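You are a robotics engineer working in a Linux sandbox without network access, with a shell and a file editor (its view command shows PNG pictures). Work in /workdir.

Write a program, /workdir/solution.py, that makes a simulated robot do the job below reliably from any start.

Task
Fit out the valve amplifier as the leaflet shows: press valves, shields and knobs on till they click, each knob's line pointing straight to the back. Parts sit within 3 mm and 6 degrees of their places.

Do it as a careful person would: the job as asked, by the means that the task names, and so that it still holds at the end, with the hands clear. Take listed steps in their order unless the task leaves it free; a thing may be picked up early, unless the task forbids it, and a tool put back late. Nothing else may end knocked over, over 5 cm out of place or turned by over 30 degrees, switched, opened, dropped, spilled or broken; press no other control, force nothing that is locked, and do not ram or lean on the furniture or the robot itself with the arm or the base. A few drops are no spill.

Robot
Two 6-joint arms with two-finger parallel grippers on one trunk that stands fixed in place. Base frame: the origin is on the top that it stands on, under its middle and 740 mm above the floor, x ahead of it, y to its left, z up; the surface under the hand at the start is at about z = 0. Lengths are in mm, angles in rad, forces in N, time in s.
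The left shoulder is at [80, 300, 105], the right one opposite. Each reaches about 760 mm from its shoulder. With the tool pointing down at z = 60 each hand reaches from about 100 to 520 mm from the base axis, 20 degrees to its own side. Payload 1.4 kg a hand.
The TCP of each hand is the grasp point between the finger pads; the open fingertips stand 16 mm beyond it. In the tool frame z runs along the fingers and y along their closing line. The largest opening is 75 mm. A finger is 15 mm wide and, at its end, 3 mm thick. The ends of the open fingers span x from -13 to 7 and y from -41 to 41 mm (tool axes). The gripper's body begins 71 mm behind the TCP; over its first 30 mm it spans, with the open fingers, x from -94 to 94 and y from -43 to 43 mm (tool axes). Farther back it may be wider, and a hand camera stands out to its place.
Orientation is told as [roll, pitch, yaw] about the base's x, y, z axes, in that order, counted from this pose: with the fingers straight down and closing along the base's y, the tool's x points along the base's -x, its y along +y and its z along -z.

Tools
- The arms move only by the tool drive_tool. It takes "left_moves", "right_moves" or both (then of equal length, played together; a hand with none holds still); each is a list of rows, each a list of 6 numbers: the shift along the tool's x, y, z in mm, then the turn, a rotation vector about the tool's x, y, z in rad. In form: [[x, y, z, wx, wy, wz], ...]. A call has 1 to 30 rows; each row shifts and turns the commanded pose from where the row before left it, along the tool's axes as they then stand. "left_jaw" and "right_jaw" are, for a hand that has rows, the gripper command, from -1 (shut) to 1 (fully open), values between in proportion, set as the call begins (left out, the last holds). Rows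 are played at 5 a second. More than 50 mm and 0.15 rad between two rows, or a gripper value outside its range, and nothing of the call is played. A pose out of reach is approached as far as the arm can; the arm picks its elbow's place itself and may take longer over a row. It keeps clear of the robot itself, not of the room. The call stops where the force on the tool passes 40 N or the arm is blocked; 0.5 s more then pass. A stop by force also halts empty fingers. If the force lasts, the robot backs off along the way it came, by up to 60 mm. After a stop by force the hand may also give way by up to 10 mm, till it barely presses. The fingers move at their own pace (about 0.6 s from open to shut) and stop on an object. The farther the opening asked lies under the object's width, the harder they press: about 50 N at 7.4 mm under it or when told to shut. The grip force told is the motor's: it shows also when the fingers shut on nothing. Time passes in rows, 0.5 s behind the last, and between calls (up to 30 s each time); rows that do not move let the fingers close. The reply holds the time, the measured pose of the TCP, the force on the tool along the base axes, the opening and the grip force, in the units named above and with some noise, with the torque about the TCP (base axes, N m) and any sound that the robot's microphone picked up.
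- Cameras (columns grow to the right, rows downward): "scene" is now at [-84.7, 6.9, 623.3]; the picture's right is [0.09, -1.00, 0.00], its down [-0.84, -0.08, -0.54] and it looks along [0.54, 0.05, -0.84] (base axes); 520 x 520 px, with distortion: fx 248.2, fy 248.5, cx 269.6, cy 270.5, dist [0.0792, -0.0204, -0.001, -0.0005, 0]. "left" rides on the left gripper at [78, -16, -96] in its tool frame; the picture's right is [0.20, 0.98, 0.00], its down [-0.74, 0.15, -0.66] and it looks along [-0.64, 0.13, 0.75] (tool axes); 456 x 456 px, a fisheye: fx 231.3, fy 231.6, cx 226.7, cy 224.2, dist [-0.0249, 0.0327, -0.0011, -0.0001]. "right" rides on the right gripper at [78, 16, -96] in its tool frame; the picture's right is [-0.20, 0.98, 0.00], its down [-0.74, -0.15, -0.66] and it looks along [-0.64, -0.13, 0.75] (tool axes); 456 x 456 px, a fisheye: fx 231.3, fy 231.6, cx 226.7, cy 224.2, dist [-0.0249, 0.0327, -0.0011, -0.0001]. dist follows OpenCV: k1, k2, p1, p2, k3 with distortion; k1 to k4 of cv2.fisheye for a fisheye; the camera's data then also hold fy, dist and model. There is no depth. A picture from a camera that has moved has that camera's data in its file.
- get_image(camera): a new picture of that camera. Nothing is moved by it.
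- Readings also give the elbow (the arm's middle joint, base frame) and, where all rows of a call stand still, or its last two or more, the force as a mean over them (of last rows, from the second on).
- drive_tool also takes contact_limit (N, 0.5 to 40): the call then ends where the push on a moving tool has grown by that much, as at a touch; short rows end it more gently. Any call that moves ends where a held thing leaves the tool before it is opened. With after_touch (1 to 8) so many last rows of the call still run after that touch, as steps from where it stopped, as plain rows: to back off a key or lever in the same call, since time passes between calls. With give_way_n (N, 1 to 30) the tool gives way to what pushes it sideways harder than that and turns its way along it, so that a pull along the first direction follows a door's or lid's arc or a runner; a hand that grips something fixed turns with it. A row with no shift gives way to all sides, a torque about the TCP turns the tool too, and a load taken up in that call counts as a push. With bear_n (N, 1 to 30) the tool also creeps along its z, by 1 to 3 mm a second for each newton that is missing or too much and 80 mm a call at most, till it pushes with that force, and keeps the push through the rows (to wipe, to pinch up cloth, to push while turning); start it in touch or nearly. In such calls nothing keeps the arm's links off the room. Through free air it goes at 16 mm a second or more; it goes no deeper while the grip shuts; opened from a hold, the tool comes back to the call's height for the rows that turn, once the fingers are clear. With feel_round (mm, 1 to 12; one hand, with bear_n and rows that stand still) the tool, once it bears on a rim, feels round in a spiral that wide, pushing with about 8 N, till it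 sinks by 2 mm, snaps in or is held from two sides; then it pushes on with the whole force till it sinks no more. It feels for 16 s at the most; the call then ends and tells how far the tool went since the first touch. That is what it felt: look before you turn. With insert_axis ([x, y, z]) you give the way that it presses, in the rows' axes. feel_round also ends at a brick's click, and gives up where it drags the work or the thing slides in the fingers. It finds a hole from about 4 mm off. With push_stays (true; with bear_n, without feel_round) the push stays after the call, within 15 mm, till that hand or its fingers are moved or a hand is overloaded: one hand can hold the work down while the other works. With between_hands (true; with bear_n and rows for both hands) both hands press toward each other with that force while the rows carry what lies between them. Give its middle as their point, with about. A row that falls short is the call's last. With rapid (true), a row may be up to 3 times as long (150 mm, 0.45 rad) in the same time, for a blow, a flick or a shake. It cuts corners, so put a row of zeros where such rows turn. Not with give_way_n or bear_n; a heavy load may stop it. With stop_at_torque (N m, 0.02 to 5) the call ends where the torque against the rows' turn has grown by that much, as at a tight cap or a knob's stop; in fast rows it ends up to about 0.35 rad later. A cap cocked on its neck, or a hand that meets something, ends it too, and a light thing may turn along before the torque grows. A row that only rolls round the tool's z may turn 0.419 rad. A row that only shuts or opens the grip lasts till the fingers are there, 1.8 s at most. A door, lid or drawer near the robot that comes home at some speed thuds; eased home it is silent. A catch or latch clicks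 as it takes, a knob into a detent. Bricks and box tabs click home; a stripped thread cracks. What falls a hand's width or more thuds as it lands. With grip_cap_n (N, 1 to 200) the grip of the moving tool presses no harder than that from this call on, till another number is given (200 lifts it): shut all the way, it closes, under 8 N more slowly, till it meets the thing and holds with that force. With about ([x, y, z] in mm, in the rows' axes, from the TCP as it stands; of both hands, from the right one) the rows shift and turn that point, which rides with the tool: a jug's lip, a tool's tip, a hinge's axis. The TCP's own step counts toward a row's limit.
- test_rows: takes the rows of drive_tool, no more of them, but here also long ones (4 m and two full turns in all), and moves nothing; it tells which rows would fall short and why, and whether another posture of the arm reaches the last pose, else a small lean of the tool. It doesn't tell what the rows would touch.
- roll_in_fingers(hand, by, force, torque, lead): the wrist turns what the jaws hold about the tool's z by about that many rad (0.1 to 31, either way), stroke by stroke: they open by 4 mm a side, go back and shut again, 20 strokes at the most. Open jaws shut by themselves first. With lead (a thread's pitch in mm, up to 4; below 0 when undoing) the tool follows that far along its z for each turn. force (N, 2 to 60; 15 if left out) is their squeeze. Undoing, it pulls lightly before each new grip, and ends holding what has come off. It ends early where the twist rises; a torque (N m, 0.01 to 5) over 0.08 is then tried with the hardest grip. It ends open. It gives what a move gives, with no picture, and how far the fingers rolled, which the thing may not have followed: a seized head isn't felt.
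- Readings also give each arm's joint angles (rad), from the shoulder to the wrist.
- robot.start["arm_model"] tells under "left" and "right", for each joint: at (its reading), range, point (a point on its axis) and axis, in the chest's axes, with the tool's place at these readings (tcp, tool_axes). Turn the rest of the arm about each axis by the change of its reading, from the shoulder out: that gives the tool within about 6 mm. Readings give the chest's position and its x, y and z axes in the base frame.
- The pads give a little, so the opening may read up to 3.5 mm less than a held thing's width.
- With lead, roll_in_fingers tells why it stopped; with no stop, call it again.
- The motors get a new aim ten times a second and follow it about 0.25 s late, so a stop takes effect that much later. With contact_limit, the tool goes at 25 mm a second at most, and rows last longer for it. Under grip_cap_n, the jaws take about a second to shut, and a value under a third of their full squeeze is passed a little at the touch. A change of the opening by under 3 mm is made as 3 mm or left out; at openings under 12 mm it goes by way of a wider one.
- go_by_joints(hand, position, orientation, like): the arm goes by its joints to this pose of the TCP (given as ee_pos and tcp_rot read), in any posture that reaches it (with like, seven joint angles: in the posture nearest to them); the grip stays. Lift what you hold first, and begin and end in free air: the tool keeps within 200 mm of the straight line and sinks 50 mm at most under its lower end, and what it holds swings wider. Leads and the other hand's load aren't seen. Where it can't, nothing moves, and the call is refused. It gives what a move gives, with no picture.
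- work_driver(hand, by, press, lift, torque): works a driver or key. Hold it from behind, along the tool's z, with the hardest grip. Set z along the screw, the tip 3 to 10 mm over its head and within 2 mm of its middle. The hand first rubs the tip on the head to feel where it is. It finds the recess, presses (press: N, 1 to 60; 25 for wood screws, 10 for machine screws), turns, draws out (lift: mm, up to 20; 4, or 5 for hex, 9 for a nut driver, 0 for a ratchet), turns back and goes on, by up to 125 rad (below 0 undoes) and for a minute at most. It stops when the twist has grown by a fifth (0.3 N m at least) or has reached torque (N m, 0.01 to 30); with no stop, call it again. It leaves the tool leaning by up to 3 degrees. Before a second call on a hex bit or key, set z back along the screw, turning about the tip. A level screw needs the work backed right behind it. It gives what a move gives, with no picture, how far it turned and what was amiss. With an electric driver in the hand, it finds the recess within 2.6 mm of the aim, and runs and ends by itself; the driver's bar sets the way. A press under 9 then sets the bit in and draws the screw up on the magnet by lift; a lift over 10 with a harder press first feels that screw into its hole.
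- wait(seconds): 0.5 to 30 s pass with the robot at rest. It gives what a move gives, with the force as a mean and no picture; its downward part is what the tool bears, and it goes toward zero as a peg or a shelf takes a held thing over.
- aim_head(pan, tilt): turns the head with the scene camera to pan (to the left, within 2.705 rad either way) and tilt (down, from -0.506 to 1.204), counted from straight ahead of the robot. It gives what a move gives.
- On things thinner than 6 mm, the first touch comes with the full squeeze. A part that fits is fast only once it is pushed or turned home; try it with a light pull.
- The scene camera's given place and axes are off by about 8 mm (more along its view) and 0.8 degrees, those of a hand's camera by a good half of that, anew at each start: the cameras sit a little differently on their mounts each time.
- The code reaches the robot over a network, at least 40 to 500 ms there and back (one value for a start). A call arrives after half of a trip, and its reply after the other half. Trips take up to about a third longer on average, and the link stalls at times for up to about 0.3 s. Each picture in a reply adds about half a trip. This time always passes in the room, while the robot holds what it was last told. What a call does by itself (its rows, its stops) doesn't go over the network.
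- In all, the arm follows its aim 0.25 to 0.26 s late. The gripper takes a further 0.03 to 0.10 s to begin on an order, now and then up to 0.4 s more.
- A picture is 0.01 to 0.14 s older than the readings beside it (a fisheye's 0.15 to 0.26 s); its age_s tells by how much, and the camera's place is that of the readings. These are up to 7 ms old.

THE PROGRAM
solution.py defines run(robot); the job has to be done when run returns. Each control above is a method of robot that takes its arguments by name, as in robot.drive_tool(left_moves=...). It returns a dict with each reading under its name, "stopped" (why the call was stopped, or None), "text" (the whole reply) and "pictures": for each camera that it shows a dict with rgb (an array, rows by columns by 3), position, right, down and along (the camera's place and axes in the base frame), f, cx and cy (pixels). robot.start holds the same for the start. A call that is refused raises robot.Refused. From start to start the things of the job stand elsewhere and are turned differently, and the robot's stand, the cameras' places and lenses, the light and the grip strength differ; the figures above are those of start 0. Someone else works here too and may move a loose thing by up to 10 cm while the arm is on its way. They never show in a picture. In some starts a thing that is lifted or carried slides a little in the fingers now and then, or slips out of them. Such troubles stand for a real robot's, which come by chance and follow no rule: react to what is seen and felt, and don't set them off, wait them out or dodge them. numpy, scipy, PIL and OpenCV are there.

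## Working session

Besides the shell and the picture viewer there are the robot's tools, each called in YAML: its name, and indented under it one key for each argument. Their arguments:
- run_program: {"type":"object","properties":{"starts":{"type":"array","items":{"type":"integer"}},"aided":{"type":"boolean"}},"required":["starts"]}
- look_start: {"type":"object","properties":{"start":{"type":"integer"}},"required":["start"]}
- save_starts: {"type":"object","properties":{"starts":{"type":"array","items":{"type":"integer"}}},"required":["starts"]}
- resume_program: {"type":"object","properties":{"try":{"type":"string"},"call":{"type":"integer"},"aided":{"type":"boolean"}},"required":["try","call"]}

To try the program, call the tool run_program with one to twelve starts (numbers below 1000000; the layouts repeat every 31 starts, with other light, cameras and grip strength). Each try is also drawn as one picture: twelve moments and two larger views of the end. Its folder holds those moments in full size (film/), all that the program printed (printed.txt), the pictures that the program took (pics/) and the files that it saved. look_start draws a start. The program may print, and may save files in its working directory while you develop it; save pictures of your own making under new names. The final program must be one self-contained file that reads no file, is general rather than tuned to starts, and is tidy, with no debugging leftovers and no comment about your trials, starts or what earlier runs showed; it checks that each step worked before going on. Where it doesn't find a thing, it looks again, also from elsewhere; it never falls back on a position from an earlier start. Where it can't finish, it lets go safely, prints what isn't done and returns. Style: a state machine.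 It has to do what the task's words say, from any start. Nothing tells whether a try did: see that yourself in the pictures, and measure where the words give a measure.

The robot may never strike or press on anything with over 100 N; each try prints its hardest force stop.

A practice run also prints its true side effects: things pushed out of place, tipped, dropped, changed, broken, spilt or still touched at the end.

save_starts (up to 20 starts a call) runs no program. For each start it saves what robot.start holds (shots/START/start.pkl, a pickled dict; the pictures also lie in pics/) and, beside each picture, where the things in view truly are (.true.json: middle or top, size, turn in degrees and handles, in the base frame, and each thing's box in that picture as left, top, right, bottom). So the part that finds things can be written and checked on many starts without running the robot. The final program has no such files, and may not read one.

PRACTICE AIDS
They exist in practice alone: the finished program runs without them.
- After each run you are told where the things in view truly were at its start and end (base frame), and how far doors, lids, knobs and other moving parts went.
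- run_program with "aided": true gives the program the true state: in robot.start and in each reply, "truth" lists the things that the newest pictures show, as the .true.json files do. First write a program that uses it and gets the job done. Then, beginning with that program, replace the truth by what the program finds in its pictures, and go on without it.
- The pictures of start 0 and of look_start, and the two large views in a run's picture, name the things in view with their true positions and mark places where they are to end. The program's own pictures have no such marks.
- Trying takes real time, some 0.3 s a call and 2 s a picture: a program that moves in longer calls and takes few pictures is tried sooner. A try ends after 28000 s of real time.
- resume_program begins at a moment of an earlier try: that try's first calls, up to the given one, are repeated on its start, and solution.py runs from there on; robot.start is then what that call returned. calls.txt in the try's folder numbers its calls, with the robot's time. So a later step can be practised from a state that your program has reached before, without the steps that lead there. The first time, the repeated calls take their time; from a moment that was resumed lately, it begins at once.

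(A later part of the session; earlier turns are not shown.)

View /tmp/a.png

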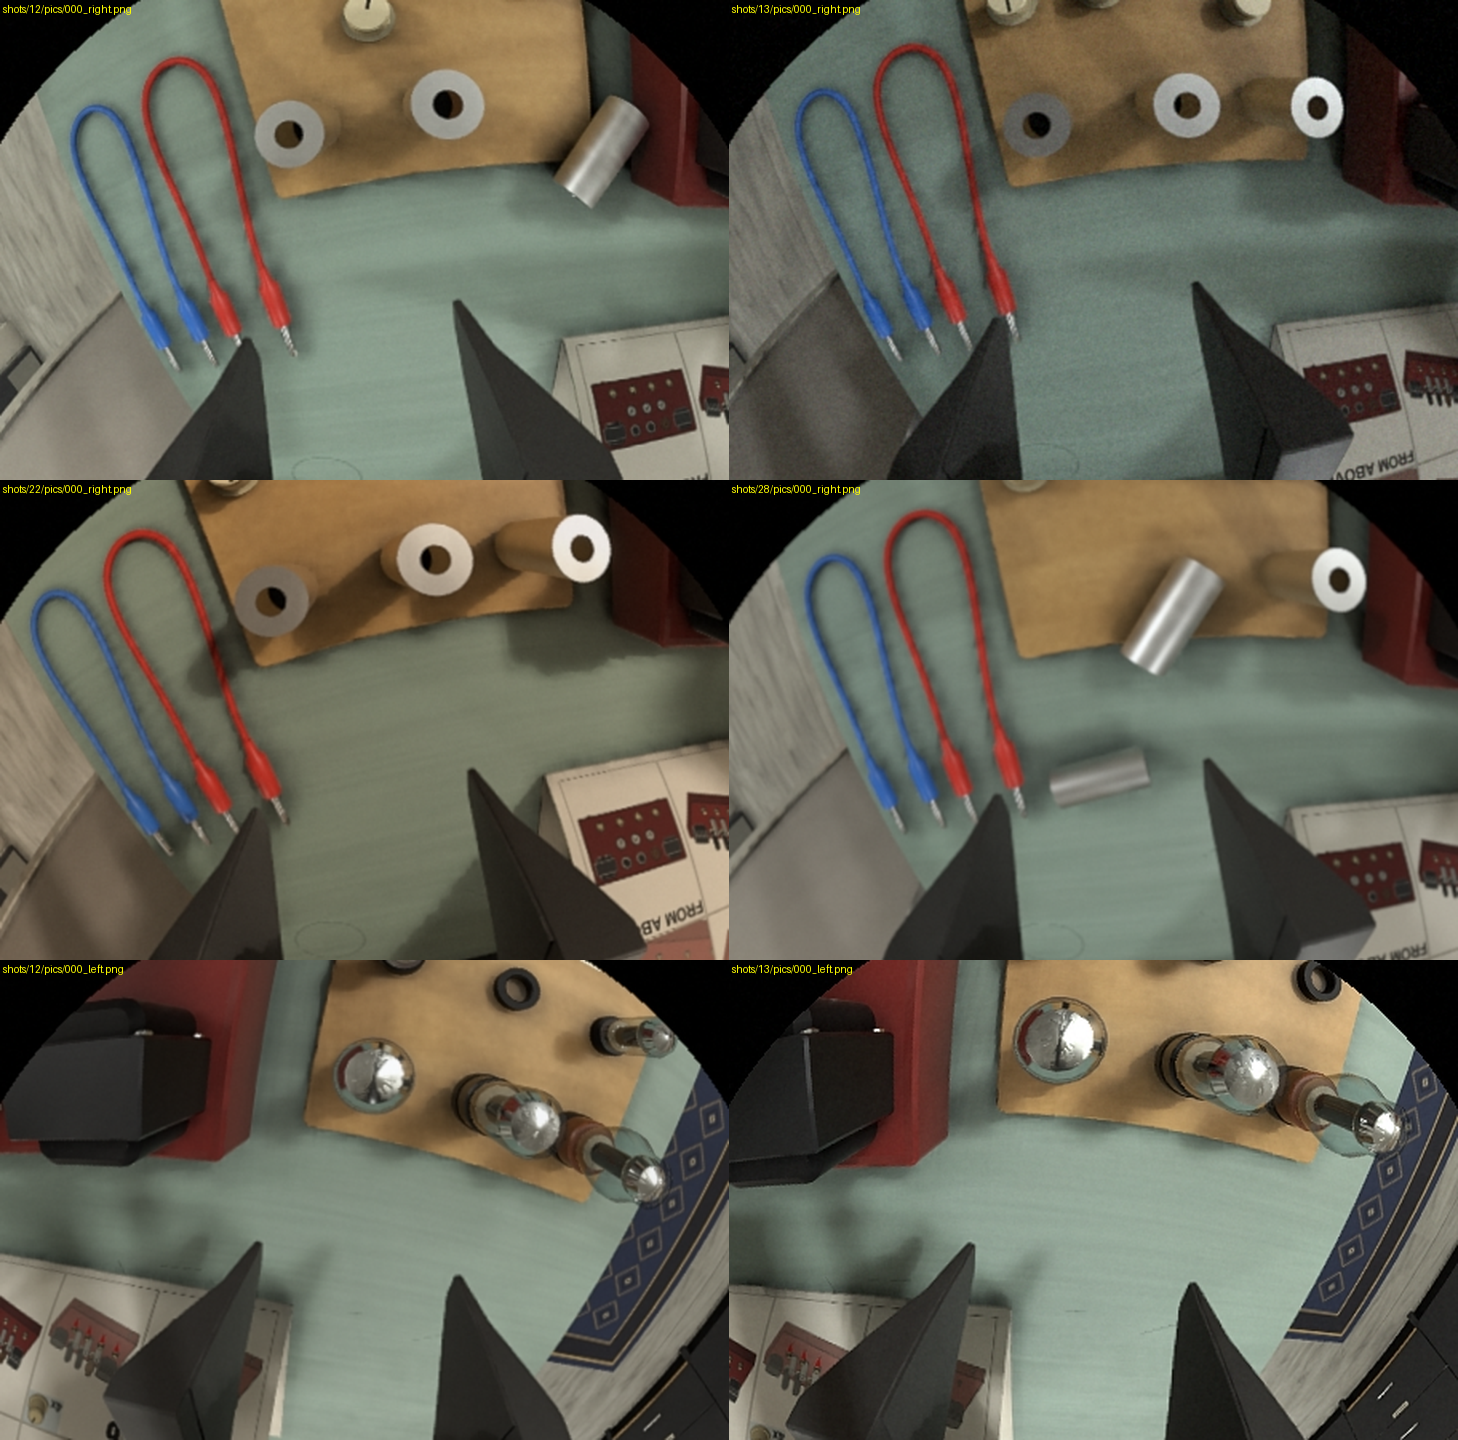

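```bash
cd /workdir; python3 - <<'E'
import json
for i in [0,4,10,12,13,22,28]:
    T={}
    for c in ['scene','left','right']:
        for t in json.load(open(f'shots/{i}/pics/000_{c}.true.json'))['things']:
            T[(t['name'],tuple(t['centre']))]=t
    print(i)
    for k in sorted(T):
        t=dict(T[k]); t.pop('box',None)
        if i in(10,) or t['name'] in ('control knob','knob board','amplifier leaflet'): print('  ',*t.values())
E
python3 - <<'E'
import json
# knobs and others in all
for i in range(31):
    T={}
    for c in ['scene','left','right']:
        for t in json.load(open(f'/workdir/shots/{i}/pics/000_{c}.true.json'))['things']:
            T[(t['name'],tuple(t['centre']))]=t
    print(i,[ (*[int(x) for x in T[k]['centre']],int(T[k]['yaw']),T[k]['tilt']) for k in sorted(T) if k[0]=='control knob'])
E
```

```text
0
   control knob [181.0, -280.0, 12.0] [27.0, 27.0, 18.0] -76.0 98 [-7.0, 30.0]
   control knob [255.0, -314.0, 18.0] [27.0, 27.0, 18.0] -90.0 0 [9.0, 27.0]
   control knob [255.0, -222.0, 18.0] [27.0, 27.0, 18.0] -90.0 0 [9.0, 27.0]
   control knob [255.0, -176.0, 18.0] [27.0, 27.0, 18.0] -90.0 0 [9.0, 27.0]
4
   control knob [197.0, -399.0, 15.0] [27.0, 27.0, 18.0] 61.0 33 [-3.0, 33.0]
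   control knob [255.0, -322.0, 18.0] [27.0, 27.0, 18.0] -90.0 0 [9.0, 27.0]
   control knob [255.0, -276.0, 18.0] [27.0, 27.0, 18.0] -90.0 0 [9.0, 27.0]
   control knob [309.0, -321.0, 18.0] [27.0, 27.0, 18.0] -101.0 0 [9.0, 27.0]
   knob board [285.0, -345.0, 5.0] [190.0, 160.0, 9.0] -90.0 0 [0.0, 9.0]
10
   control knob [255.0, -368.0, 18.0] [27.0, 27.0, 18.0] -90.0 0 [9.0, 27.0]
   control knob [255.0, -276.0, 18.0] [27.0, 27.0, 18.0] -90.0 0 [9.0, 27.0]
   control knob [280.0, -322.0, 18.0] [27.0, 27.0, 18.0] -61.0 0 [9.0, 27.0]
   knob board [285.0, -345.0, 5.0] [190.0, 160.0, 9.0] -90.0 0 [0.0, 9.0]
   power valve [199.0, 257.0, 22.0] [32.0, 32.0, 85.0] -173.0 78 [-2.0, 47.0]
   power valve [327.0, 245.0, 53.0] [32.0, 32.0, 85.0] -90.0 0 [10.0, 95.0]
   rectifier valve [327.0, 307.0, 55.0] [38.0, 38.0, 89.0] -90.0 0 [10.0, 99.0]
   red patch lead [329.0, -485.0, 3.0] [[408.0, -505.0, 7.0], [408.0, -465.0, 7.0], [267.0, -468.0, 2.0], [267.0, -502.0, 2.0]] 7.0
   red patch plug [444.0, -465.0, 7.0] [14.0, 14.0, 72.0] -90.0 90 [0.0, 14.0]
   small preamp valve [131.0, 302.0, 10.0] [21.0, 21.0, 58.0] -169.0 91 [-4.0, 24.0]
   small preamp valve [257.0, 245.0, 39.0] [21.0, 21.0, 58.0] -90.0 0 [10.0, 68.0]
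   small preamp valve [257.0, 307.0, 39.0] [21.0, 21.0, 58.0] -90.0 0 [10.0, 68.0]
   valve board [285.0, 245.0, 11.0] [190.0, 160.0, 21.0] -90.0 0 [0.0, 21.0]
   valve shield [327.0, -345.0, 40.0] [28.0, 28.0, 62.0] -90.0 0 [9.0, 71.0]
   valve shield [335.0, -278.0, 23.0] [28.0, 28.0, 62.0] -84.0 90 [6.0, 40.0]
   valve shield [374.0, -398.0, 21.0] [28.0, 28.0, 62.0] -58.0 104 [-2.0, 44.0]
12
   control knob [166.0, -283.0, 9.0] [27.0, 27.0, 18.0] 35.0 0 [0.0, 18.0]
   control knob [222.0, -272.0, 18.0] [27.0, 27.0, 18.0] -170.0 0 [9.0, 27.0]
   control knob [255.0, -176.0, 18.0] [27.0, 27.0, 18.0] -90.0 0 [9.0, 27.0]
   control knob [274.0, -267.0, 18.0] [27.0, 27.0, 18.0] 70.0 0 [9.0, 27.0]
13
   control knob [173.0, -266.0, 9.0] [27.0, 27.0, 18.0] -42.0 0 [0.0, 18.0]
   control knob [255.0, -314.0, 18.0] [27.0, 27.0, 18.0] -90.0 0 [9.0, 27.0]
   control knob [255.0, -268.0, 18.0] [27.0, 27.0, 18.0] -90.0 0 [9.0, 27.0]
   control knob [269.0, -192.0, 18.0] [27.0, 27.0, 18.0] 75.0 0 [9.0, 27.0]
22
   control knob [195.0, -273.0, 14.0] [27.0, 27.0, 18.0] -31.0 28 [-2.0, 30.0]
   control knob [255.0, -314.0, 18.0] [27.0, 27.0, 18.0] -90.0 0 [9.0, 27.0]
   control knob [255.0, -222.0, 18.0] [27.0, 27.0, 18.0] -90.0 0 [9.0, 27.0]
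   control knob [255.0, -176.0, 18.0] [27.0, 27.0, 18.0] -90.0 0 [9.0, 27.0]
28
   control knob [195.0, -325.0, 14.0] [27.0, 27.0, 18.0] -92.0 27 [0.0, 29.0]
   control knob [255.0, -314.0, 18.0] [27.0, 27.0, 18.0] -90.0 0 [9.0, 27.0]
   control knob [255.0, -222.0, 18.0] [27.0, 27.0, 18.0] -90.0 0 [9.0, 27.0]
   control knob [255.0, -176.0, 18.0] [27.0, 27.0, 18.0] -90.0 0 [9.0, 27.0]
0 [(181, -280, 12, -76, 98), (255, -314, 18, -90, 0), (255, -222, 18, -90, 0), (255, -176, 18, -90, 0)]
1 [(168, -281, 9, 158, 0), (244, -272, 18, -94, 0), (249, -208, 18, 77, 0), (255, -314, 18, -90, 0)]
2 [(119, -450, 9, -162, 0), (206, -463, 18, 5, 0), (206, -417, 18, -93, 0), (264, -362, 18, -152, 0)]
3 [(240, -218, 18, 153, 0), (255, -314, 18, -90, 0), (255, -268, 18, -90, 0), (308, -253, 18, 154, 0)]
4 [(197, -399, 15, 61, 33), (255, -322, 18, -90, 0), (255, -276, 18, -90, 0), (309, -321, 18, -101, 0)]
5 [(255, -414, 18, -90, 0), (255, -368, 18, -90, 0), (278, -278, 18, -77, 0)]
6 [(212, -394, 18, -95, 0), (252, -415, 18, -90, 0), (252, -277, 18, -90, 0), (288, -324, 18, 152, 0)]
7 [(241, -412, 18, -13, 0), (255, -276, 18, -90, 0), (305, -379, 18, -80, 0)]
8 [(212, -382, 18, -109, 0), (255, -276, 18, -90, 0), (308, -334, 18, 117, 0)]
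9 [(90, -468, 9, -135, 0), (199, -329, 18, -88, 0), (221, -460, 18, -62, 0)]
10 [(255, -368, 18, -90, 0), (255, -276, 18, -90, 0), (280, -322, 18, -61, 0)]
11 [(179, -311, 9, 123, 0), (255, -314, 18, -90, 0), (255, -176, 18, -90, 0), (274, -238, 18, 85, 0)]
12 [(166, -283, 9, 35, 0), (222, -272, 18, -170, 0), (255, -176, 18, -90, 0), (274, -267, 18, 70, 0)]
13 [(173, -266, 9, -42, 0), (255, -314, 18, -90, 0), (255, -268, 18, -90, 0), (269, -192, 18, 75, 0)]
14 [(254, -393, 18, -19, 0), (255, -322, 18, -90, 0), (255, -276, 18, -90, 0)]
15 [(197, -365, 15, -146, 34), (255, -272, 18, -90, 0), (255, -226, 18, -90, 0), (303, -289, 18, 118, 0)]
16 [(217, -346, 18, -128, 0), (255, -226, 18, -90, 0), (278, -362, 18, 90, 0), (312, -236, 18, 60, 0)]
17 [(255, -414, 18, -90, 0), (255, -368, 18, -90, 0), (262, -322, 18, 166, 0)]
18 [(192, -402, 9, -64, 0), (255, -414, 18, -90, 0), (255, -368, 18, -90, 0), (319, -290, 18, -58, 0)]
19 [(255, -322, 18, -90, 0), (255, -276, 18, -90, 0), (271, -395, 18, 23, 0)]
20 [(178, -312, 9, 168, 0), (255, -176, 18, -90, 0), (268, -317, 18, -23, 0), (276, -233, 18, -63, 0)]
21 [(178, -286, 9, -24, 0), (237, -323, 18, 64, 0), (255, -176, 18, -90, 0), (307, -254, 18, 18, 0)]
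22 [(195, -273, 14, -31, 28), (255, -314, 18, -90, 0), (255, -222, 18, -90, 0), (255, -176, 18, -90, 0)]
23 [(211, -381, 18, 99, 0), (255, -322, 18, -90, 0), (255, -276, 18, -90, 0), (266, -373, 18, 22, 0)]
24 [(208, -266, 18, 16, 0), (255, -176, 18, -90, 0), (265, -253, 18, -37, 0), (267, -319, 18, 111, 0)]
25 [(173, -269, 9, 170, 0), (255, -222, 18, -90, 0), (255, -176, 18, -90, 0), (285, -312, 18, -170, 0)]
26 [(118, -468, 9, -10, 0), (166, -472, 18, -161, 0), (205, -326, 18, -90, 0), (218, -381, 18, -20, 0)]
27 [(255, -368, 18, -90, 0), (255, -322, 18, -90, 0), (255, -276, 18, -90, 0)]
28 [(195, -325, 14, -92, 27), (255, -314, 18, -90, 0), (255, -222, 18, -90, 0), (255, -176, 18, -90, 0)]
29 [(160, -373, 9, -33, 0), (188, -424, 9, -48, 0), (255, -276, 18, -90, 0), (278, -410, 18, 69, 0)]
30 [(244, -410, 18, -83, 0), (255, -322, 18, -90, 0), (255, -276, 18, -90, 0)]
```

```bash
cd /workdir; pip list 2>/dev/null; which gcc g++ cc; cat > kin.py <<'E'
import numpy as np, pickle
from scipy.spatial.transform import Rotation as Rot
d=pickle.load(open('shots/0/start.pkl','rb'))
for s in range(0,4):
    d=pickle.load(open(f'shots/{s}/start.pkl','rb'))
    for h in ['left','right']:
        m=d['arm_model'][h]
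        # go to the zero pose
        P=np.array(m['point']);A=np.array(m['axis']);q=np.array(m['at'])
        tcp=np.array(m['tcp']);R=np.array(m['tool_axes']).T
        q0=np.array([0,0,0,np.pi/2,0,np.pi/2,0])
        for i in range(7):
            if i==2: continue
            r=Rot.from_rotvec(A[i]/np.linalg.norm(A[i])*(q0[i]-q[i])).as_matrix()
            p=P[i].copy()
            P[i+1:]=(P[i+1:]-p)@r.T+p;A[i+1:]=A[i+1:]@r.T
            tcp=r@(tcp-p)+p;R=r@R
        np.set_printoptions(precision=3,suppress=True,linewidth=200)
        if s<2: print(s,h);print(P.round(1).tolist());print(A.round(3).tolist());print(tcp,R.round(3).tolist())
    print({c:(p['f'],p['cx'],p['cy'],p['dist'].tolist(),p['rgb'].shape) for c,p in d['pictures'].items()})
E
python3 kin.py
```

```text
0 left
[[60.0, 300.0, -40.9], [80.0, 300.0, 0.0], [80.0, 300.0, 0.0], [80.0, 299.9, 264.1], [325.0, 299.9, 324.1], [399.0, 300.0, 363.5], [434.3, 299.9, 324.0]]
[[0.0, 0.0, -1.0], [0.0, 1.0, 0.0], [0.0, 0.0, 0.0], [0.0, 1.0, 0.0], [0.0, 1.0, 0.0], [-0.0, -0.0, 1.0], [-1.0, 0.0, -0.0]]
[565.366 300.022 279.981] [[0.0, 0.0, 1.0], [-0.0, 1.0, -0.0], [-1.0, -0.0, 0.0]]
0 right
[[60.0, -300.0, -40.9], [80.0, -300.0, -0.0], [80.0, -300.0, -0.0], [80.1, -300.0, 264.0], [325.0, -300.0, 324.1], [399.0, -300.0, 363.6], [434.3, -300.1, 324.1]]
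[[0.0, 0.0, 1.0], [0.0, 1.0, 0.0], [0.0, 0.0, 0.0], [0.0, 1.0, -0.0], [0.0, 1.0, -0.0], [0.0, -0.0, -1.0], [1.0, -0.0, 0.0]]
[ 565.387 -300.076  280.093] [[0.0, 0.0, 1.0], [0.0, 1.0, -0.0], [-1.0, 0.0, 0.0]]
{'scene': (248.2, 269.6, 270.5, [0.0792, -0.0204, -0.001, -0.0005, 0.0], (520, 520, 3)), 'right': (231.3, 226.7, 224.2, [-0.0249, 0.0327, -0.0011, -0.0001], (456, 456, 3)), 'left': (231.3, 226.7, 224.2, [-0.0249, 0.0327, -0.0011, -0.0001], (456, 456, 3))}
1 left
[[60.0, 300.0, -40.9], [80.0, 300.0, 0.0], [80.0, 300.0, 0.0], [80.0, 300.0, 264.1], [325.0, 300.0, 324.0], [399.0, 300.0, 363.5], [434.3, 300.0, 324.0]]
[[0.0, 0.0, -1.0], [0.0, 1.0, 0.0], [0.0, 0.0, 0.0], [0.0, 1.0, -0.0], [0.0, 1.0, -0.0], [0.0, -0.0, 1.0], [-1.0, 0.0, 0.0]]
[565.275 299.947 280.072] [[-0.0, 0.0, 1.0], [-0.0, 1.0, -0.0], [-1.0, -0.0, -0.0]]
1 right
[[60.0, -300.0, -40.9], [80.0, -300.0, -0.0], [80.0, -300.0, -0.0], [80.0, -300.0, 264.0], [325.0, -300.0, 324.1], [399.0, -300.1, 363.6], [434.3, -300.0, 324.1]]
[[0.0, 0.0, 1.0], [0.0, 1.0, 0.0], [0.0, 0.0, 0.0], [0.0, 1.0, -0.0], [0.0, 1.0, -0.0], [-0.0, -0.0, -1.0], [1.0, -0.0, -0.0]]
[ 565.299 -300.057  280.101] [[-0.0, 0.0, 1.0], [0.0, 1.0, -0.0], [-1.0, 0.0, -0.0]]
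{'scene': (254.7, 269.6, 270.5, [0.0792, -0.0204, -0.001, -0.0005, 0.0], (520, 520, 3)), 'right': (231.3, 226.7, 224.2, [-0.0249, 0.0327, -0.0011, -0.0001], (456, 456, 3)), 'left': (231.3, 226.7, 224.2, [-0.0249, 0.0327, -0.0011, -0.0001], (456, 456, 3))}
{'scene': (213.8, 269.6, 270.5, [0.0792, -0.0204, -0.001, -0.0005, 0.0], (520, 520, 3)), 'right': (231.3, 226.7, 224.2, [-0.0249, 0.0327, -0.0011, -0.0001], (456, 456, 3)), 'left': (231.3, 226.7, 224.2, [-0.0249, 0.0327, -0.0011, -0.0001], (456, 456, 3))}
{'scene': (234.9, 269.6, 270.5, [0.0792, -0.0204, -0.001, -0.0005, 0.0], (520, 520, 3)), 'right': (231.3, 226.7, 224.2, [-0.0249, 0.0327, -0.0011, -0.0001], (456, 456, 3)), 'left': (231.3, 226.7, 224.2, [-0.0249, 0.0327, -0.0011, -0.0001], (456, 456, 3))}which: no gcc in (/usr/local/sbin:/usr/local/bin:/usr/sbin:/usr/bin:/sbin:/bin)
which: no g++ in (/usr/local/sbin:/usr/local/bin:/usr/sbin:/usr/bin:/sbin:/bin)
which: no cc in (/usr/local/sbin:/usr/local/bin:/usr/sbin:/usr/bin:/sbin:/bin)
```

```bash
mkdir -p /workdir/dev && cd /workdir && cat > dev/base.py <<'E'
import time, pickle
import numpy as np
import cv2
from scipy.spatial.transform import Rotation

DOWN = np.diag([-1.0, 1.0, -1.0])
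def rot(v): return Rotation.from_rotvec(np.asarray(v, float)).as_matrix()
def rotvec(R): return Rotation.from_matrix(R).as_rotvec()
def rpy_to_R(rpy): return Rotation.from_euler('xyz', rpy).as_matrix() @ DOWN
def R_to_rpy(R): return Rotation.from_matrix(R @ DOWN.T).as_euler('xyz')
def pose(R, p):
    T = np.eye(4); T[:3, :3] = R; T[:3, 3] = p; return T
def inv(T):
    return pose(T[:3, :3].T, -T[:3, :3].T @ T[:3, 3])
def read(r, h): return pose(rpy_to_R(r[h + '_tcp_rot']), r[h + '_ee_pos'])
def rows_between(A, B, step=40., turn=0.12, nmin=1):
    w = rotvec(A[:3, :3].T @ B[:3, :3]); d = B[:3, 3] - A[:3, 3]
    n = int(max(nmin, np.ceil(np.linalg.norm(d) / step), np.ceil(np.linalg.norm(w) / turn)))
    return [[*((A[:3, :3] @ rot(w * i / n)).T @ d / n), *(w / n)] for i in range(n)]
E
cat dev/base.py > solution.py; cat >> solution.py <<'E'

def run(robot):
    log = []
    r = robot.start
    print(r.keys()); print(r.get('truth'))
    cmd = {h: read(r, h) for h in ('left', 'right')}
    def go(**T):
        rows = {h: rows_between(cmd[h], T[h]) for h in T}
        n = max(len(v) for v in rows.values())
        rows = {h: rows_between(cmd[h], T[h], nmin=n) + [[0]*6]*2 for h in T}
        t0 = time.time()
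        r = robot.drive_tool(**{h + '_moves': [[float(x) for x in row] for row in rows[h]] for h in T})
        print('real', time.time() - t0, list(r['pictures']))
        for h in T:
            cmd[h] = T[h]
            E = inv(T[h]) @ read(r, h)
            print(h, T[h][:3, 3], 'err', (read(r, h)[:3, 3] - T[h][:3, 3]).round(1), np.degrees(rotvec(E[:3, :3])).round(1), r[h + '_ft_force'], r[h+'_joint angles'])
        log.append(r)
        return r
    P = lambda x, y, z, r=0, p=0, w=0: pose(rpy_to_R([r, p, w]), [x, y, z])
    r = go(left=P(300, 345, 170), right=P(300, -245, 150))
    print(r['text']); print(r.get('truth'))
    go(left=P(240, 345, 130), right=P(250, -245, 70))
    go(left=P(300, 300, 180), right=P(300, -245, 180))
    go(left=P(300, 100, 170, w=-0.6))
    go(left=P(300, 50, 110, w=-0.6))
    go(left=P(250, 50, 90, w=0))
    go(left=P(330, 50, 90, w=0))
    t0 = time.time(); r = robot.get_image(camera='left'); print('img', time.time() - t0, r.keys()); log.append(r)
    t0 = time.time(); r = robot.wait(seconds=0.5); print('wait', time.time() - t0, r.keys())
    go(left=P(300, 60, 200, p=-0.7))
    go(left=P(400, 60, 250, p=-1.0))
    go(left=P(300, 300, 250), right=P(300, -200, 200, w=1.0))
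    t0 = time.time(); r = robot.aim_head(pan=0.0, tilt=1.1); print('head', time.time() - t0, r.keys(), list(r['pictures'])); log.append(r)
    print(robot.test_rows(left_moves=[[0,0,10,0,0,0]]))
    pickle.dump(log, open('log.pkl', 'wb'))
E
```

```text
(no output)
```

run_program:
  starts: [0]
  aided: true

```text
start 0: the program ran to its end; ended at 20 s after 14 calls; force stops 0; side effects: none; picture: runs/004_start0/film.png
truly, at the start (base frame, mm): small preamp valve middle [259.0, 407.0, 39.0], turned -89.0 degrees; small preamp valve middle [260.0, 345.0, 39.0], turned -89.0 degrees; small preamp valve middle [262.0, 283.0, 39.0], turned -89.0 degrees; valve shield middle [358.0, -158.0, 23.0], turned 143.0 degrees; valve shield middle [325.0, -257.0, 23.0], turned -138.0 degrees; valve shield middle [325.0, -337.0, 23.0], turned -178.0 degrees; power valve middle [330.0, 346.0, 53.0], turned -89.0 degrees; power valve middle [331.0, 284.0, 53.0], turned -89.0 degrees; rectifier valve middle [329.0, 408.0, 55.0], turned -89.0 degrees; control knob middle [255.0, -176.0, 18.0], turned -90.0 degrees; control knob middle [255.0, -222.0, 18.0], turned -90.0 degrees; control knob middle [181.0, -280.0, 12.0], turned -76.0 degrees; control knob middle [255.0, -314.0, 18.0], turned -90.0 degrees; red patch plug middle [444.0, -365.0, 7.0], turned -90.0 degrees; valve board middle [288.0, 346.0, 11.0], turned -89.0 degrees; red patch plug middle [444.0, -405.0, 7.0], turned -90.0 degrees
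truly, at the end (base frame, mm): small preamp valve middle [259.0, 407.0, 39.0], turned -89.0 degrees; small preamp valve middle [260.0, 345.0, 39.0], turned -89.0 degrees; small preamp valve middle [262.0, 283.0, 39.0], turned -89.0 degrees; valve shield middle [358.0, -158.0, 23.0], turned 143.0 degrees; valve shield middle [325.0, -257.0, 23.0], turned -138.0 degrees; valve shield middle [325.0, -337.0, 23.0], turned -178.0 degrees; power valve middle [330.0, 346.0, 53.0], turned -89.0 degrees; power valve middle [331.0, 284.0, 53.0], turned -89.0 degrees; rectifier valve middle [329.0, 408.0, 55.0], turned -89.0 degrees; control knob middle [255.0, -176.0, 18.0], turned -90.0 degrees; control knob middle [255.0, -222.0, 18.0], turned -90.0 degrees; control knob middle [181.0, -280.0, 12.0], turned -76.0 degrees; control knob middle [255.0, -314.0, 18.0], turned -90.0 degrees; knob board middle [285.0, -245.0, 5.0], turned -90.0 degrees; red patch lead middle [329.0, -385.0, 3.0]; valve amplifier chassis middle [285.0, 50.0, 56.0], turned -90.0 degrees
gles', 'right_elbow', 'chest position', 'chest axes', 'head pan, tilt', 'truth', 'pictures']) []
{'stopped': None, 'text': 'every row is in reach', 'every row is in reach': '', 'truth': [{'name': 'small preamp valve', 'centre': [259.0, 407.0, 39.0], 'size': [21.0, 21.0, 58.0], 'yaw': -89.0, 'tilt': 0, 'foot_top_z': [10.0, 68.0]}, {'name': 'small preamp valve', 'centre': [260.0, 345.0, 39.0], 'size': [21.0, 21.0, 58.0], 'yaw': -89.0, 'tilt': 0, 'foot_top_z': [10.0, 68.0]}, {'name': 'small preamp valve', 'centre': [262.0, 283.0, 39.0], 'size': [21.0, 21.0, 58.0], 'yaw': -89.0, 'tilt': 0, 'foot_top_z': [10.0, 68.0]}, {'name': 'valve shield', 'centre': [358.0, -158.0, 23.0], 'size': [28.0, 28.0, 62.0], 'yaw': 143.0, 'tilt':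 90, 'foot_top_z': [9.0, 37.0]}, {'name': 'valve shield', 'centre': [325.0, -257.0, 23.0], 'size': [28.0, 28.0, 62.0], 'yaw': -138.0, 'tilt': 90, 'foot_top_z': [9.0, 37.0]}, {'name': 'valve shield', 'centre': [325.0, -337.0, 23.0], 'size': [28.0, 28.0, 62.0], 'yaw': -178.0, 'tilt': 90, 'foot_top_z': [9.0, 37.0]}, {'name': 'power valve', 'centre': [330.0, 346.0, 53.0], 'size': [32.0, 32.0, 85.0], 'yaw': -89.0, 'tilt': 0, 'foot_top_z': [10.0, 95.0]}, {'name': 'power valve', 'centre': [331.0, 284.0, 53.0], 'size': [32.0, 32.0, 85.0], 'yaw': -89.0, 'tilt': 0, 'foot_top_z': [10.0, 95.0]}, {'name': 'rectifier valve', 'centre': [329.0, 408.0, 55.0], 'size': [38.0, 38.0, 89.0], 'yaw': -89.0, 'tilt': 0, 'foot_top_z': [10.0, 99.0]}, {'name': 'control knob', 'centre': [255.0, -176.0, 18.0], 'size': [27.0, 27.0, 18.0], 'yaw': -90.0, 'tilt': 0, 'foot_top_z': [9.0, 27.0]}, {'name': 'control knob', 'centre': [255.0, -222.0, 18.0], 'size': [27.0, 27.0, 18.0], 'yaw': -90.0, 'tilt': 0, 'foot_top_z': [9.0, 27.0]}, {'name': 'control knob', 'centre': [181.0, -280.0, 12.0], 'size': [27.0, 27.0, 18.0], 'yaw': -76.0, 'tilt': 98, 'foot_top_z': [-7.0, 30.0]}, {'name': 'control knob', 'centre': [255.0, -314.0, 18.0], 'size': [27.0, 27.0, 18.0], 'yaw': -90.0, 'tilt': 0, 'foot_top_z': [9.0, 27.0]}, {'name': 'knob board', 'centre': [285.0, -245.0, 5.0], 'size': [190.0, 160.0, 9.0], 'yaw': -90.0, 'tilt': 0, 'foot_top_z': [0.0, 9.0]}, {'name': 'red patch lead', 'centre': [329.0, -385.0, 3.0], 'corners': [[408.0, -405.0, 7.0], [408.0, -365.0, 7.0], [267.0, -368.0, 2.0], [267.0, -402.0, 2.0]], 'top_z': 7.0}, {'name': 'valve amplifier chassis', 'centre': [285.0, 50.0, 56.0], 'size': [340.0, 190.0, 112.0], 'yaw': -90.0, 'tilt': 0, 'foot_top_z': [0.0, 112.0]}], 'pictures': {}}
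```

```bash
cd /workdir; ls runs/004_start0 runs/004_start0/*/; cat runs/004_start0/calls.txt | cut -c1-200; cut -c1-400 runs/004_start0/printed.txt
```

```text
runs/004_start0:
calls.txt
film
film.png
log.pkl
pics
printed.txt
solution.py

runs/004_start0/film/:
00_0s.png
01_0s.png
02_5s.png
03_5s.png
04_5s.png
05_11s.png
06_11s.png
07_16s.png
08_16s.png
09_16s.png
10_20s.png
11_20s.png

runs/004_start0/pics/:
000_left.json
000_left.png
000_right.json
000_right.png
000_scene.json
000_scene.png
010_left.json
010_left.png
1 1.6 s drive_tool
2 3.3 s drive_tool
3 5.2 s drive_tool
4 7.1 s drive_tool
5 8.6 s drive_tool
6 10.7 s drive_tool
7 12.2 s drive_tool
8 12.4 s get_image
9 13.7 s wait
10 16.0 s drive_tool
11 17.7 s drive_tool
12 18.9 s drive_tool
13 20.2 s aim_head
14 20.4 s test_rows
dict_keys(['stopped', 'text', 'time_s', 'left_ee_pos', 'left_tcp_rot', 'left_ft_force', 'left_torque', 'left_width', 'left_gripper_force', 'left_joint angles', 'left_elbow', 'right_ee_pos', 'right_tcp_rot', 'right_ft_force', 'right_torque', 'right_width', 'right_gripper_force', 'right_joint angles', 'right_elbow', 'chest position', 'chest axes', 'head pan, tilt', 'truth', 'pictures', 'arm_model'])
[{'name': 'small preamp valve', 'centre': [259.0, 407.0, 39.0], 'size': [21.0, 21.0, 58.0], 'yaw': -89.0, 'tilt': 0, 'foot_top_z': [10.0, 68.0]}, {'name': 'small preamp valve', 'centre': [260.0, 345.0, 39.0], 'size': [21.0, 21.0, 58.0], 'yaw': -89.0, 'tilt': 0, 'foot_top_z': [10.0, 68.0]}, {'name': 'small preamp valve', 'centre': [262.0, 283.0, 39.0], 'size': [21.0, 21.0, 58.0], 'yaw': -89.0, 'til
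real 0.41992902755737305 []
left [300. 345. 170.] err [ 3.4 -2.9  1.7] [ 0.2 -0.7 -0.1] [3.2, -0.4, 2.2] [-0.148, 0.075, 0.0, 1.56, 1.496, 1.566, -0.147]
right [ 300. -245.  150.] err [ 6.6  0.8 -0.2] [-0.7  0.  -0.4] [4.5, -0.1, 1.8] [0.185, 0.091, 0.0, 1.632, 1.417, 1.559, 0.176]
time_s: 1.6
left_ee_pos: [303.4, 342.1, 171.7]
left_tcp_rot: [-0.004, -0.012, 0.002]
left_ft_force: [3.2, -0.4, 2.2]
left_mean force: [3.29, 0.11, 2.29]
left_torque: [-0.03, -0.02, 0.03]
left_width: 75.1
left_gripper_force: 0.1
left_joint angles: [-0.148, 0.075, 0.0, 1.56, 1.496, 1.566, -0.147]
left_elbow: [99.0, 306.1, 367.9]
right_ee_pos: [306.6, -244.2, 149.8]
right_tcp_rot: [0.012, 0.0, 0.007]
right_ft_force: [4.5, -0.1, 1.8]
right_mean force: [3.51, -0.1, 2.03]
right_torque: [0.01, 0.02, 0.07]
right_width: 75.1
right_gripper_force: 0.0
right_joint angles: [0.185, 0.091, 0.0, 1.632, 1.417, 1.559, 0.176]
right_elbow: [103.1, -291.9, 368.0]
left joints allow a turn about the tool's z of: [1.92, -2.269]
right joints allow a turn about the tool's z of: [1.92, -2.443]
chest position: [0.0, -0.0, 105.2]
chest axes: [[1.0, 0.0, 0.0], [0.0, 1.0, 0.0], [0.0, 0.0, 1.0]]
head pan, tilt: [0.091, 0.997]
[{'name': 'small preamp valve', 'centre': [259.0, 407.0, 39.0], 'size': [21.0, 21.0, 58.0], 'yaw': -89.0, 'tilt': 0, 'foot_top_z': [10.0, 68.0]}, {'name': 'small preamp valve', 'centre': [260.0, 345.0, 39.0], 'size': [21.0, 21.0, 58.0], 'yaw': -89.0, 'tilt': 0, 'foot_top_z': [10.0, 68.0]}, {'name': 'small preamp valve', 'centre': [262.0, 283.0, 39.0], 'size': [21.0, 21.0, 58.0], 'yaw': -89.0, 'til
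real 0.3984534740447998 []
left [240. 345. 130.] err [ 1.5 -3.8  3.7] [ 0.4  0.7 -0.1] [3.7, -0.2, 2.5] [-0.185, -0.15, 0.0, 1.932, 1.374, 1.566, -0.183]
right [ 250. -245.   70.] err [ 2.8  1.8 -0.8] [-0.4  0.9 -0.1] [5.1, 0.8, 1.9] [0.229, -0.068, 0.0, 2.119, 1.105, 1.56, 0.227]
real 0.47298359870910645 []
left [300. 300. 180.] err [ 0.  -0.3 -2.8] [ 0.6 -0.3  0.3] [-4.6, 0.1, -2.8] [-0.005, 0.058, 0.0, 1.557, 1.522, 1.56, -0.01]
right [ 300. -245.  180.] err [-2.   4.8 -2.6] [-0.6 -0.3  0.3] [-5.2, -0.2, -3.0] [0.202, 0.072, 0.0, 1.541, 1.522, 1.562, 0.208]
real 0.6304709911346436 []
left [300. 100. 170.] err [-4.4 24.6 -0.5] [ 0.6  0.3 -3.5] [-5.2, 3.5, -3.2] [0.621, 0.274, 0.0, 1.335, 1.536, 1.56, 0.084]
real 0.35732507705688477 []
left [300.  50. 110.] err [ 2.1 22.7  4.5] [ 0.6 -0.6 -3.4] [0.3, -0.9, 1.9] [0.724, 0.387, 0.0, 1.4, 1.34, 1.562, 0.185]
real 0.506742000579834 []
left [250.  50.  90.] err [ 5.7 18.3 -3. ] [-0.3  0.8 -3.5] [4.3, -3.3, 0.8] [0.759, 0.25, 0.0, 1.698, 1.208, 1.564, 0.82]
real 0.499086856842041 []
left [330.  50.  90.] err [ 4.5 24.1 -1.9] [ 0.7 -0.5 -4.4] [-5.9, 3.9, -2.8] [0.609, 0.442, 0.0, 1.428, 1.257, 1.567, 0.686]
img 0.464601993560791 dict_keys(['stopped', 'text', 'taken', 'truth', 'pictures'])
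wait 0.27177882194519043 dict_keys(['stopped', 'text', 'time_s', 'left_ee_pos', 'left_tcp_rot', 'left_ft_force', 'left_mean force', 'left_torque', 'left_width', 'left_gripper_force', 'left_joint angles', 'left_elbow', 'right_ee_pos', 'right_tcp_rot', 'right_ft_force', 'right_mean force', 'right_torque', 'right_width', 'right_gripper_force', 'right_joint angles', 'right_elbow', 'chest position', 'c
real 0.5195882320404053 []
left [300.  60. 200.] err [ 3.5 21.9 -2.8] [-2.2  0.9 -2.2] [2.4, -3.5, 3.1] [0.911, -0.059, 0.0, 1.662, 1.11, 2.119, 0.84]
real 0.5213093757629395 []
left [400.  60. 250.] err [-3.6 33.2 -7.1] [-2.9  1.2 -1.8] [-3.0, 2.9, -3.3] [0.764, -0.037, 0.0, 1.627, 0.761, 2.225, 0.541]
real 0.34107089042663574 []
left [300. 300. 250.] err [  81.8 -159.5   -9.6] [ -2.1 -45.1  -4.2] [-1.7, 0.3, -4.4] [0.618, -0.059, 0.0, 1.55, 0.997, 2.047, 0.531]
right [ 300. -200.  200.] err [ -2.7 -38.7 -21.9] [-0.4 -0.7 52. ] [-4.8, -1.7, -4.3] [0.223, 0.073, 0.0, 1.536, 1.525, 1.562, 0.131]
head 0.2545456886291504 dict_keys(['stopped', 'text', 'time_s', 'left_ee_pos', 'left_tcp_rot', 'left_ft_force', 'left_torque', 'left_width', 'left_gripper_force', 'left_joint angles', 'left_elbow', 'right_ee_pos', 'right_tcp_rot', 'right_ft_force', 'right_torque', 'right_width', 'right_gripper_force', 'right_joint angles', 'right_elbow', 'chest position', 'chest axes', 'head pan, tilt', 'truth', '
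{'stopped': None, 'text': 'every row is in reach', 'every row is in reach': '', 'truth': [{'name': 'small preamp valve', 'centre': [259.0, 407.0, 39.0], 'size': [21.0, 21.0, 58.0], 'yaw': -89.0, 'tilt': 0, 'foot_top_z': [10.0, 68.0]}, {'name': 'small preamp valve', 'centre': [260.0, 345.0, 39.0], 'size': [21.0, 21.0, 58.0], 'yaw': -89.0, 'tilt': 0, 'foot_top_z': [10.0, 68.0]}, {'name': 'small prea
```

View /workdir/runs/004_start0/film.png

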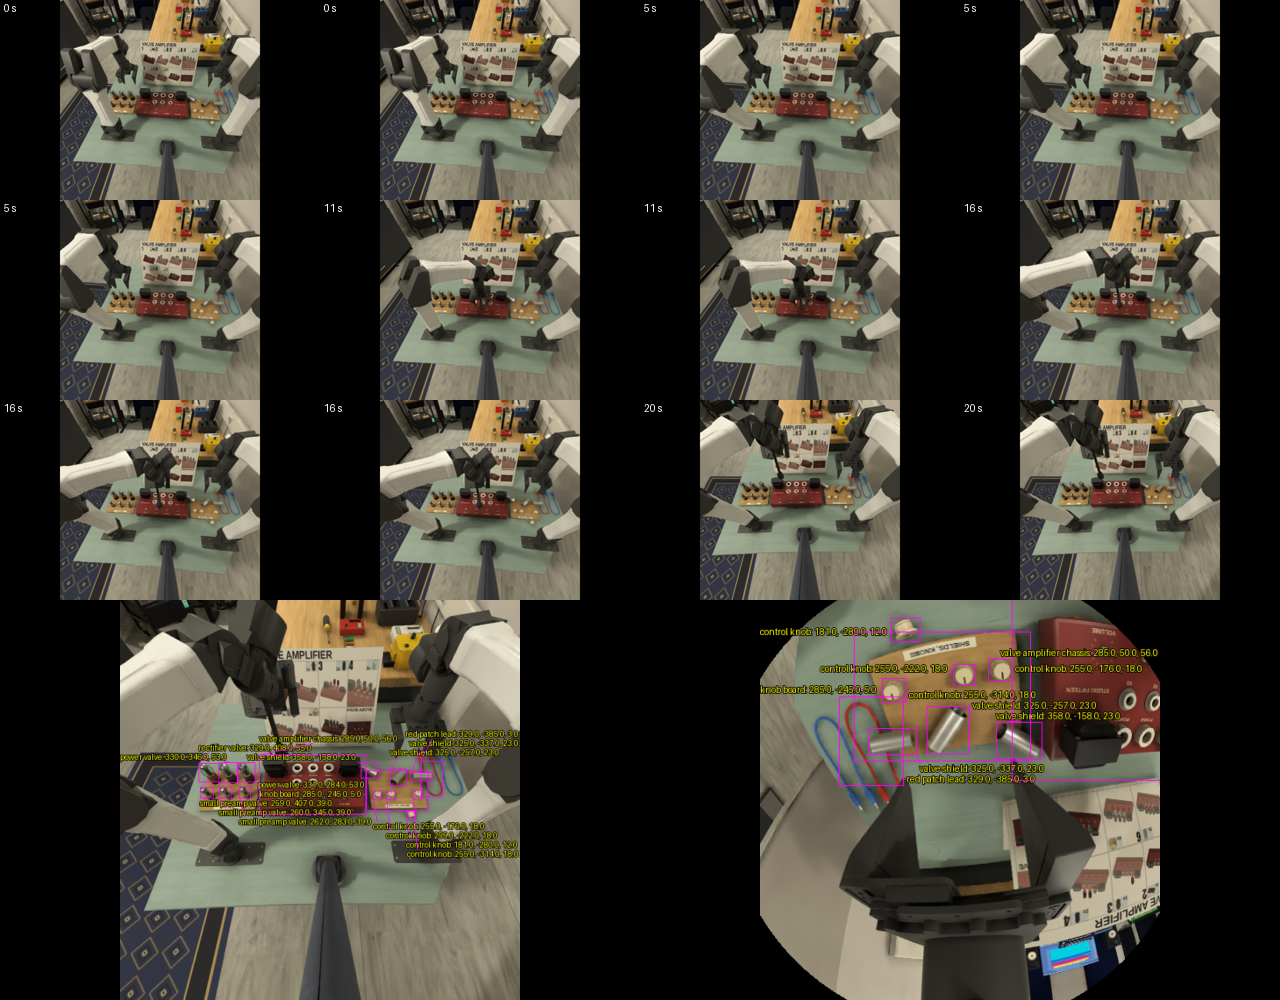

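```bash
cd /workdir && cat >> dev/base.py <<'E'

SIDE = {'left': 1.0, 'right': -1.0}
LO = np.array([-2.58, -1.535, 0.035, -1.535, 0.035, -2.059])
HI = np.array([3.01, 2.059, 3.054, 1.535, 3.106, 2.059])
Q0 = np.array([0, 0, np.pi / 2, 0, np.pi / 2, 0])
def chain(h):
    s = SIDE[h]
    P = np.array([[60, 0, 64], [80, 0, 105], [80, 0, 369], [325, 0, 429], [399, 0, 429], [434, 0, 429.]]) + [0, 300 * s, 0]
    A = np.array([[0, 0, -s], [0, 1, 0], [0, 1, 0], [0, 1, 0], [0, 0, s], [-s, 0, 0.]])
    return P, A, pose(np.array([[0, 0, 1], [0, 1, 0], [-1, 0, 0.]]), [565.3, 300 * s, 385.05])
CH = {h: chain(h) for h in SIDE}
def fk(h, q, full=False):
    P, A, M = CH[h]
    T = np.eye(4); ps = []; ax = []; Ts = []
    for i in range(6):
        ps.append(T[:3, :3] @ P[i] + T[:3, 3]); ax.append(T[:3, :3] @ A[i])
        R = cv2.Rodrigues(A[i] * (q[i] - Q0[i]))[0]
        T = T @ pose(R, P[i] - R @ P[i]); Ts.append(T)
    T = T @ M
    return (T, np.array(ps), np.array(ax), Ts) if full else T
def jac(h, q):
    T, ps, ax, _ = fk(h, q, True)
    return T, np.vstack([np.cross(ax, T[:3, 3] - ps).T, ax.T])
def ik(h, T, q):
    q = np.array(q, float)
    for _ in range(40):
        C, J = jac(h, q)
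        e = np.r_[(T[:3, 3] - C[:3, 3]) / 200, rotvec(T[:3, :3] @ C[:3, :3].T)]
        if np.abs(e).max() < 1e-5: break
        J[:3] /= 200
        dq = np.linalg.solve(J.T @ J + 1e-5 * np.eye(6), J.T @ e)
        q += dq / max(1, np.abs(dq).max() / 0.5)
    ok = np.abs(e).max() < 1e-3 and (q > LO + .02).all() and (q < HI - .02).all()
    return q, ok
def joints(r, h): return np.delete(np.array(r[h + '_joint angles']), 2)
def tool(h, p, tilt=0., yaw=None):
    """tilt about the closing line, outward positive; yaw from the arm's own azimuth when None"""
    if yaw is None: yaw = np.arctan2(p[1] - 300 * SIDE[h], p[0] - 60)
    return pose(rot([0, 0, yaw]) @ rot([0, -tilt, 0]) @ DOWN, p)
class Rig:
    def __init__(s, robot):
        s.robot = robot; s.r = robot.start; s.log = []
        s.q = {h: joints(s.r, h) for h in SIDE}
        s.cmd = {h: read(s.r, h) for h in SIDE}
    def go(s, jaw=None, still=1, step=40., **kw):
        T = {h: kw.pop(h) for h in SIDE if h in kw}
        Q = {}
        for h in T:
            Q[h], ok = ik(h, T[h], s.q[h])
            if not ok: print('UNREACHABLE', h, T[h][:3, 3], Q[h].round(2)); return
        n = 1
        while True:
            rows = {}
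            for h in T:
                Ts = [s.cmd[h]] + [fk(h, s.q[h] + (Q[h] - s.q[h]) * (i + 1) / n) for i in range(n)]
                rows[h] = [[*D[:3, 3], *rotvec(D[:3, :3])] for D in [inv(a) @ b for a, b in zip(Ts, Ts[1:])]]
            a = np.array(list(rows.values()))
            if np.linalg.norm(a[..., :3], axis=-1).max() < step and np.linalg.norm(a[..., 3:], axis=-1).max() < .14: break
            n += 1
        for h in T:
            kw[h + '_moves'] = [[float(x) for x in row] for row in rows[h]] + [[0.] * 6] * still
            if jaw is not None: kw[h + '_jaw'] = jaw
        s.r = r = s.robot.drive_tool(**kw)
        for h in T:
            s.q[h] = Q[h]; s.cmd[h] = fk(h, Q[h])
        if r['stopped']:
            print('STOPPED', r['stopped'])
            for h in T: s.q[h] = joints(r, h); s.cmd[h] = read(r, h)
        s.log.append(dict(r=r, q=dict(s.q), moved=list(T)))
        return r
    def pic(s, cam):
        p = s.robot.get_image(camera=cam)
        s.log.append(dict(pic=p['pictures'][cam], cam=cam, r=s.r, truth=p.get('truth')))
        return p['pictures'][cam]
E
cat dev/base.py > solution.py; cat >> solution.py <<'E'

def run(robot):
    g = Rig(robot)
    for h in SIDE: print(h, (inv(fk(h, g.q[h])) @ g.cmd[h]).round(3))
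    def L(x, y, z, t=0, yaw=None):
        if g.go(left=tool('left', [x, y, z], t, yaw), still=3): g.pic('left')
    def R(x, y, z, t=0, yaw=None):
        if g.go(right=tool('right', [x, y, z], t, yaw), still=3): g.pic('right')
    L(300, 345, 170, .1); L(260, 345, 110, .3); L(262, 283, 95, .6); L(300, 300, 190, .3); L(300, 100, 190, .3)
    L(330, 50, 110, .1); L(330, 100, 90, .3); L(290, 50, 85, .3); L(240, 50, 90, 0); L(240, 80, 85, .5);L(240, 80, 90, .8)
    L(300, 50, 100, .0, 0); L(330, 50, 100, 0.4, 0);  L(380, 50, 140, 0.4, 0); L(380, 50, 220, .9, 0);  L(400, 100, 240, 1.0, 0)
    L(300, 200, 200, .4);  L(300, 300, 200, .4)
    R(300, -245, 150, .0); R(270, -200, 55, 0); R(330, -257, 70, 0.1); R(200, -280, 50, 0); R(200, -280, 50, 0.5)
    R(300, -245, 170, .2); R(300, 0, 170, .3); R(290, 50, 90, .2); R(240, 0, 90, .3); R(300, 0, 170, .3)
    # the hands look at each other
    g.go(left=tool('left', [300, 130, 250], .0, 0) @ pose(rot([1.0, 0, 0]), [0, 0, 0]), right=tool('right', [300, -50, 250], 1.0), still=3)
    for c in ('left', 'right', 'scene'): g.pic(c)
    g.go(left=tool('left', [300, 60, 250], 1.2), right=tool('right', [300, -60, 250], 1.2), still=3)
    for c in ('left', 'right', 'scene'): g.pic(c)
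    for j in (0.5, 0, -0.5, -1):
        g.go(left=g.cmd['left'], right=g.cmd['right'], jaw=j, still=4)
        for c in ('left', 'right'): g.pic(c)
    pickle.dump(g.log, open('log.pkl', 'wb'))
E

```

```text
(no output)
```

run_program:
  starts: [0]

```text
start 0: the program ran to its end; ended at 75 s after 76 calls; force stops 1, the hardest at 40 N; side effects: none; picture: runs/005_start0/film.png
truly, at the start (base frame, mm): small preamp valve middle [259.0, 407.0, 39.0], turned -89.0 degrees; small preamp valve middle [260.0, 345.0, 39.0], turned -89.0 degrees; small preamp valve middle [262.0, 283.0, 39.0], turned -89.0 degrees; valve shield middle [358.0, -158.0, 23.0], turned 143.0 degrees; valve shield middle [325.0, -257.0, 23.0], turned -138.0 degrees; valve shield middle [325.0, -337.0, 23.0], turned -178.0 degrees; power valve middle [330.0, 346.0, 53.0], turned -89.0 degrees; power valve middle [331.0, 284.0, 53.0], turned -89.0 degrees; rectifier valve middle [329.0, 408.0, 55.0], turned -89.0 degrees; control knob middle [255.0, -176.0, 18.0], turned -90.0 degrees; control knob middle [255.0, -222.0, 18.0], turned -90.0 degrees; control knob middle [181.0, -280.0, 12.0], turned -76.0 degrees; control knob middle [255.0, -314.0, 18.0], turned -90.0 degrees; red patch plug middle [444.0, -365.0, 7.0], turned -90.0 degrees; valve board middle [288.0, 346.0, 11.0], turned -89.0 degrees; red patch plug middle [444.0, -405.0, 7.0], turned -90.0 degrees
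truly, at the end (base frame, mm): small preamp valve middle [259.0, 407.0, 39.0], turned -89.0 degrees; small preamp valve middle [260.0, 345.0, 39.0], turned -89.0 degrees; small preamp valve middle [262.0, 283.0, 39.0], turned -89.0 degrees; valve shield middle [358.0, -158.0, 23.0], turned 143.0 degrees; valve shield middle [325.0, -257.0, 23.0], turned -138.0 degrees; valve shield middle [325.0, -337.0, 23.0], turned -178.0 degrees; power valve middle [330.0, 346.0, 53.0], turned -89.0 degrees; power valve middle [331.0, 284.0, 53.0], turned -89.0 degrees; rectifier valve middle [329.0, 408.0, 55.0], turned -89.0 degrees; control knob middle [255.0, -176.0, 18.0], turned -90.0 degrees; control knob middle [255.0, -222.0, 18.0], turned -90.0 degrees; control knob middle [181.0, -280.0, 12.0], turned -76.0 degrees; control knob middle [255.0, -314.0, 18.0], turned -90.0 degrees; knob board middle [285.0, -245.0, 5.0], turned -90.0 degrees; valve board middle [288.0, 346.0, 11.0], turned -89.0 degrees; valve amplifier chassis middle [285.0, 50.0, 56.0], turned -90.0 degrees
left [[ 1.     0.001  0.     0.106]
 [-0.001  1.    -0.    -0.006]
 [-0.     0.     1.    -0.029]
 [ 0.     0.     0.     1.   ]]
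right [[ 1.    -0.001  0.001  0.037]
 [ 0.001  1.     0.    -0.035]
 [-0.001 -0.     1.    -0.079]
 [ 0.     0.     0.     1.   ]]
STOPPED stopped in row 9 (right hand): the force on the tool passed its limit at 40 N (the readings are from after the stop); the commanded pose is now the measured one
```

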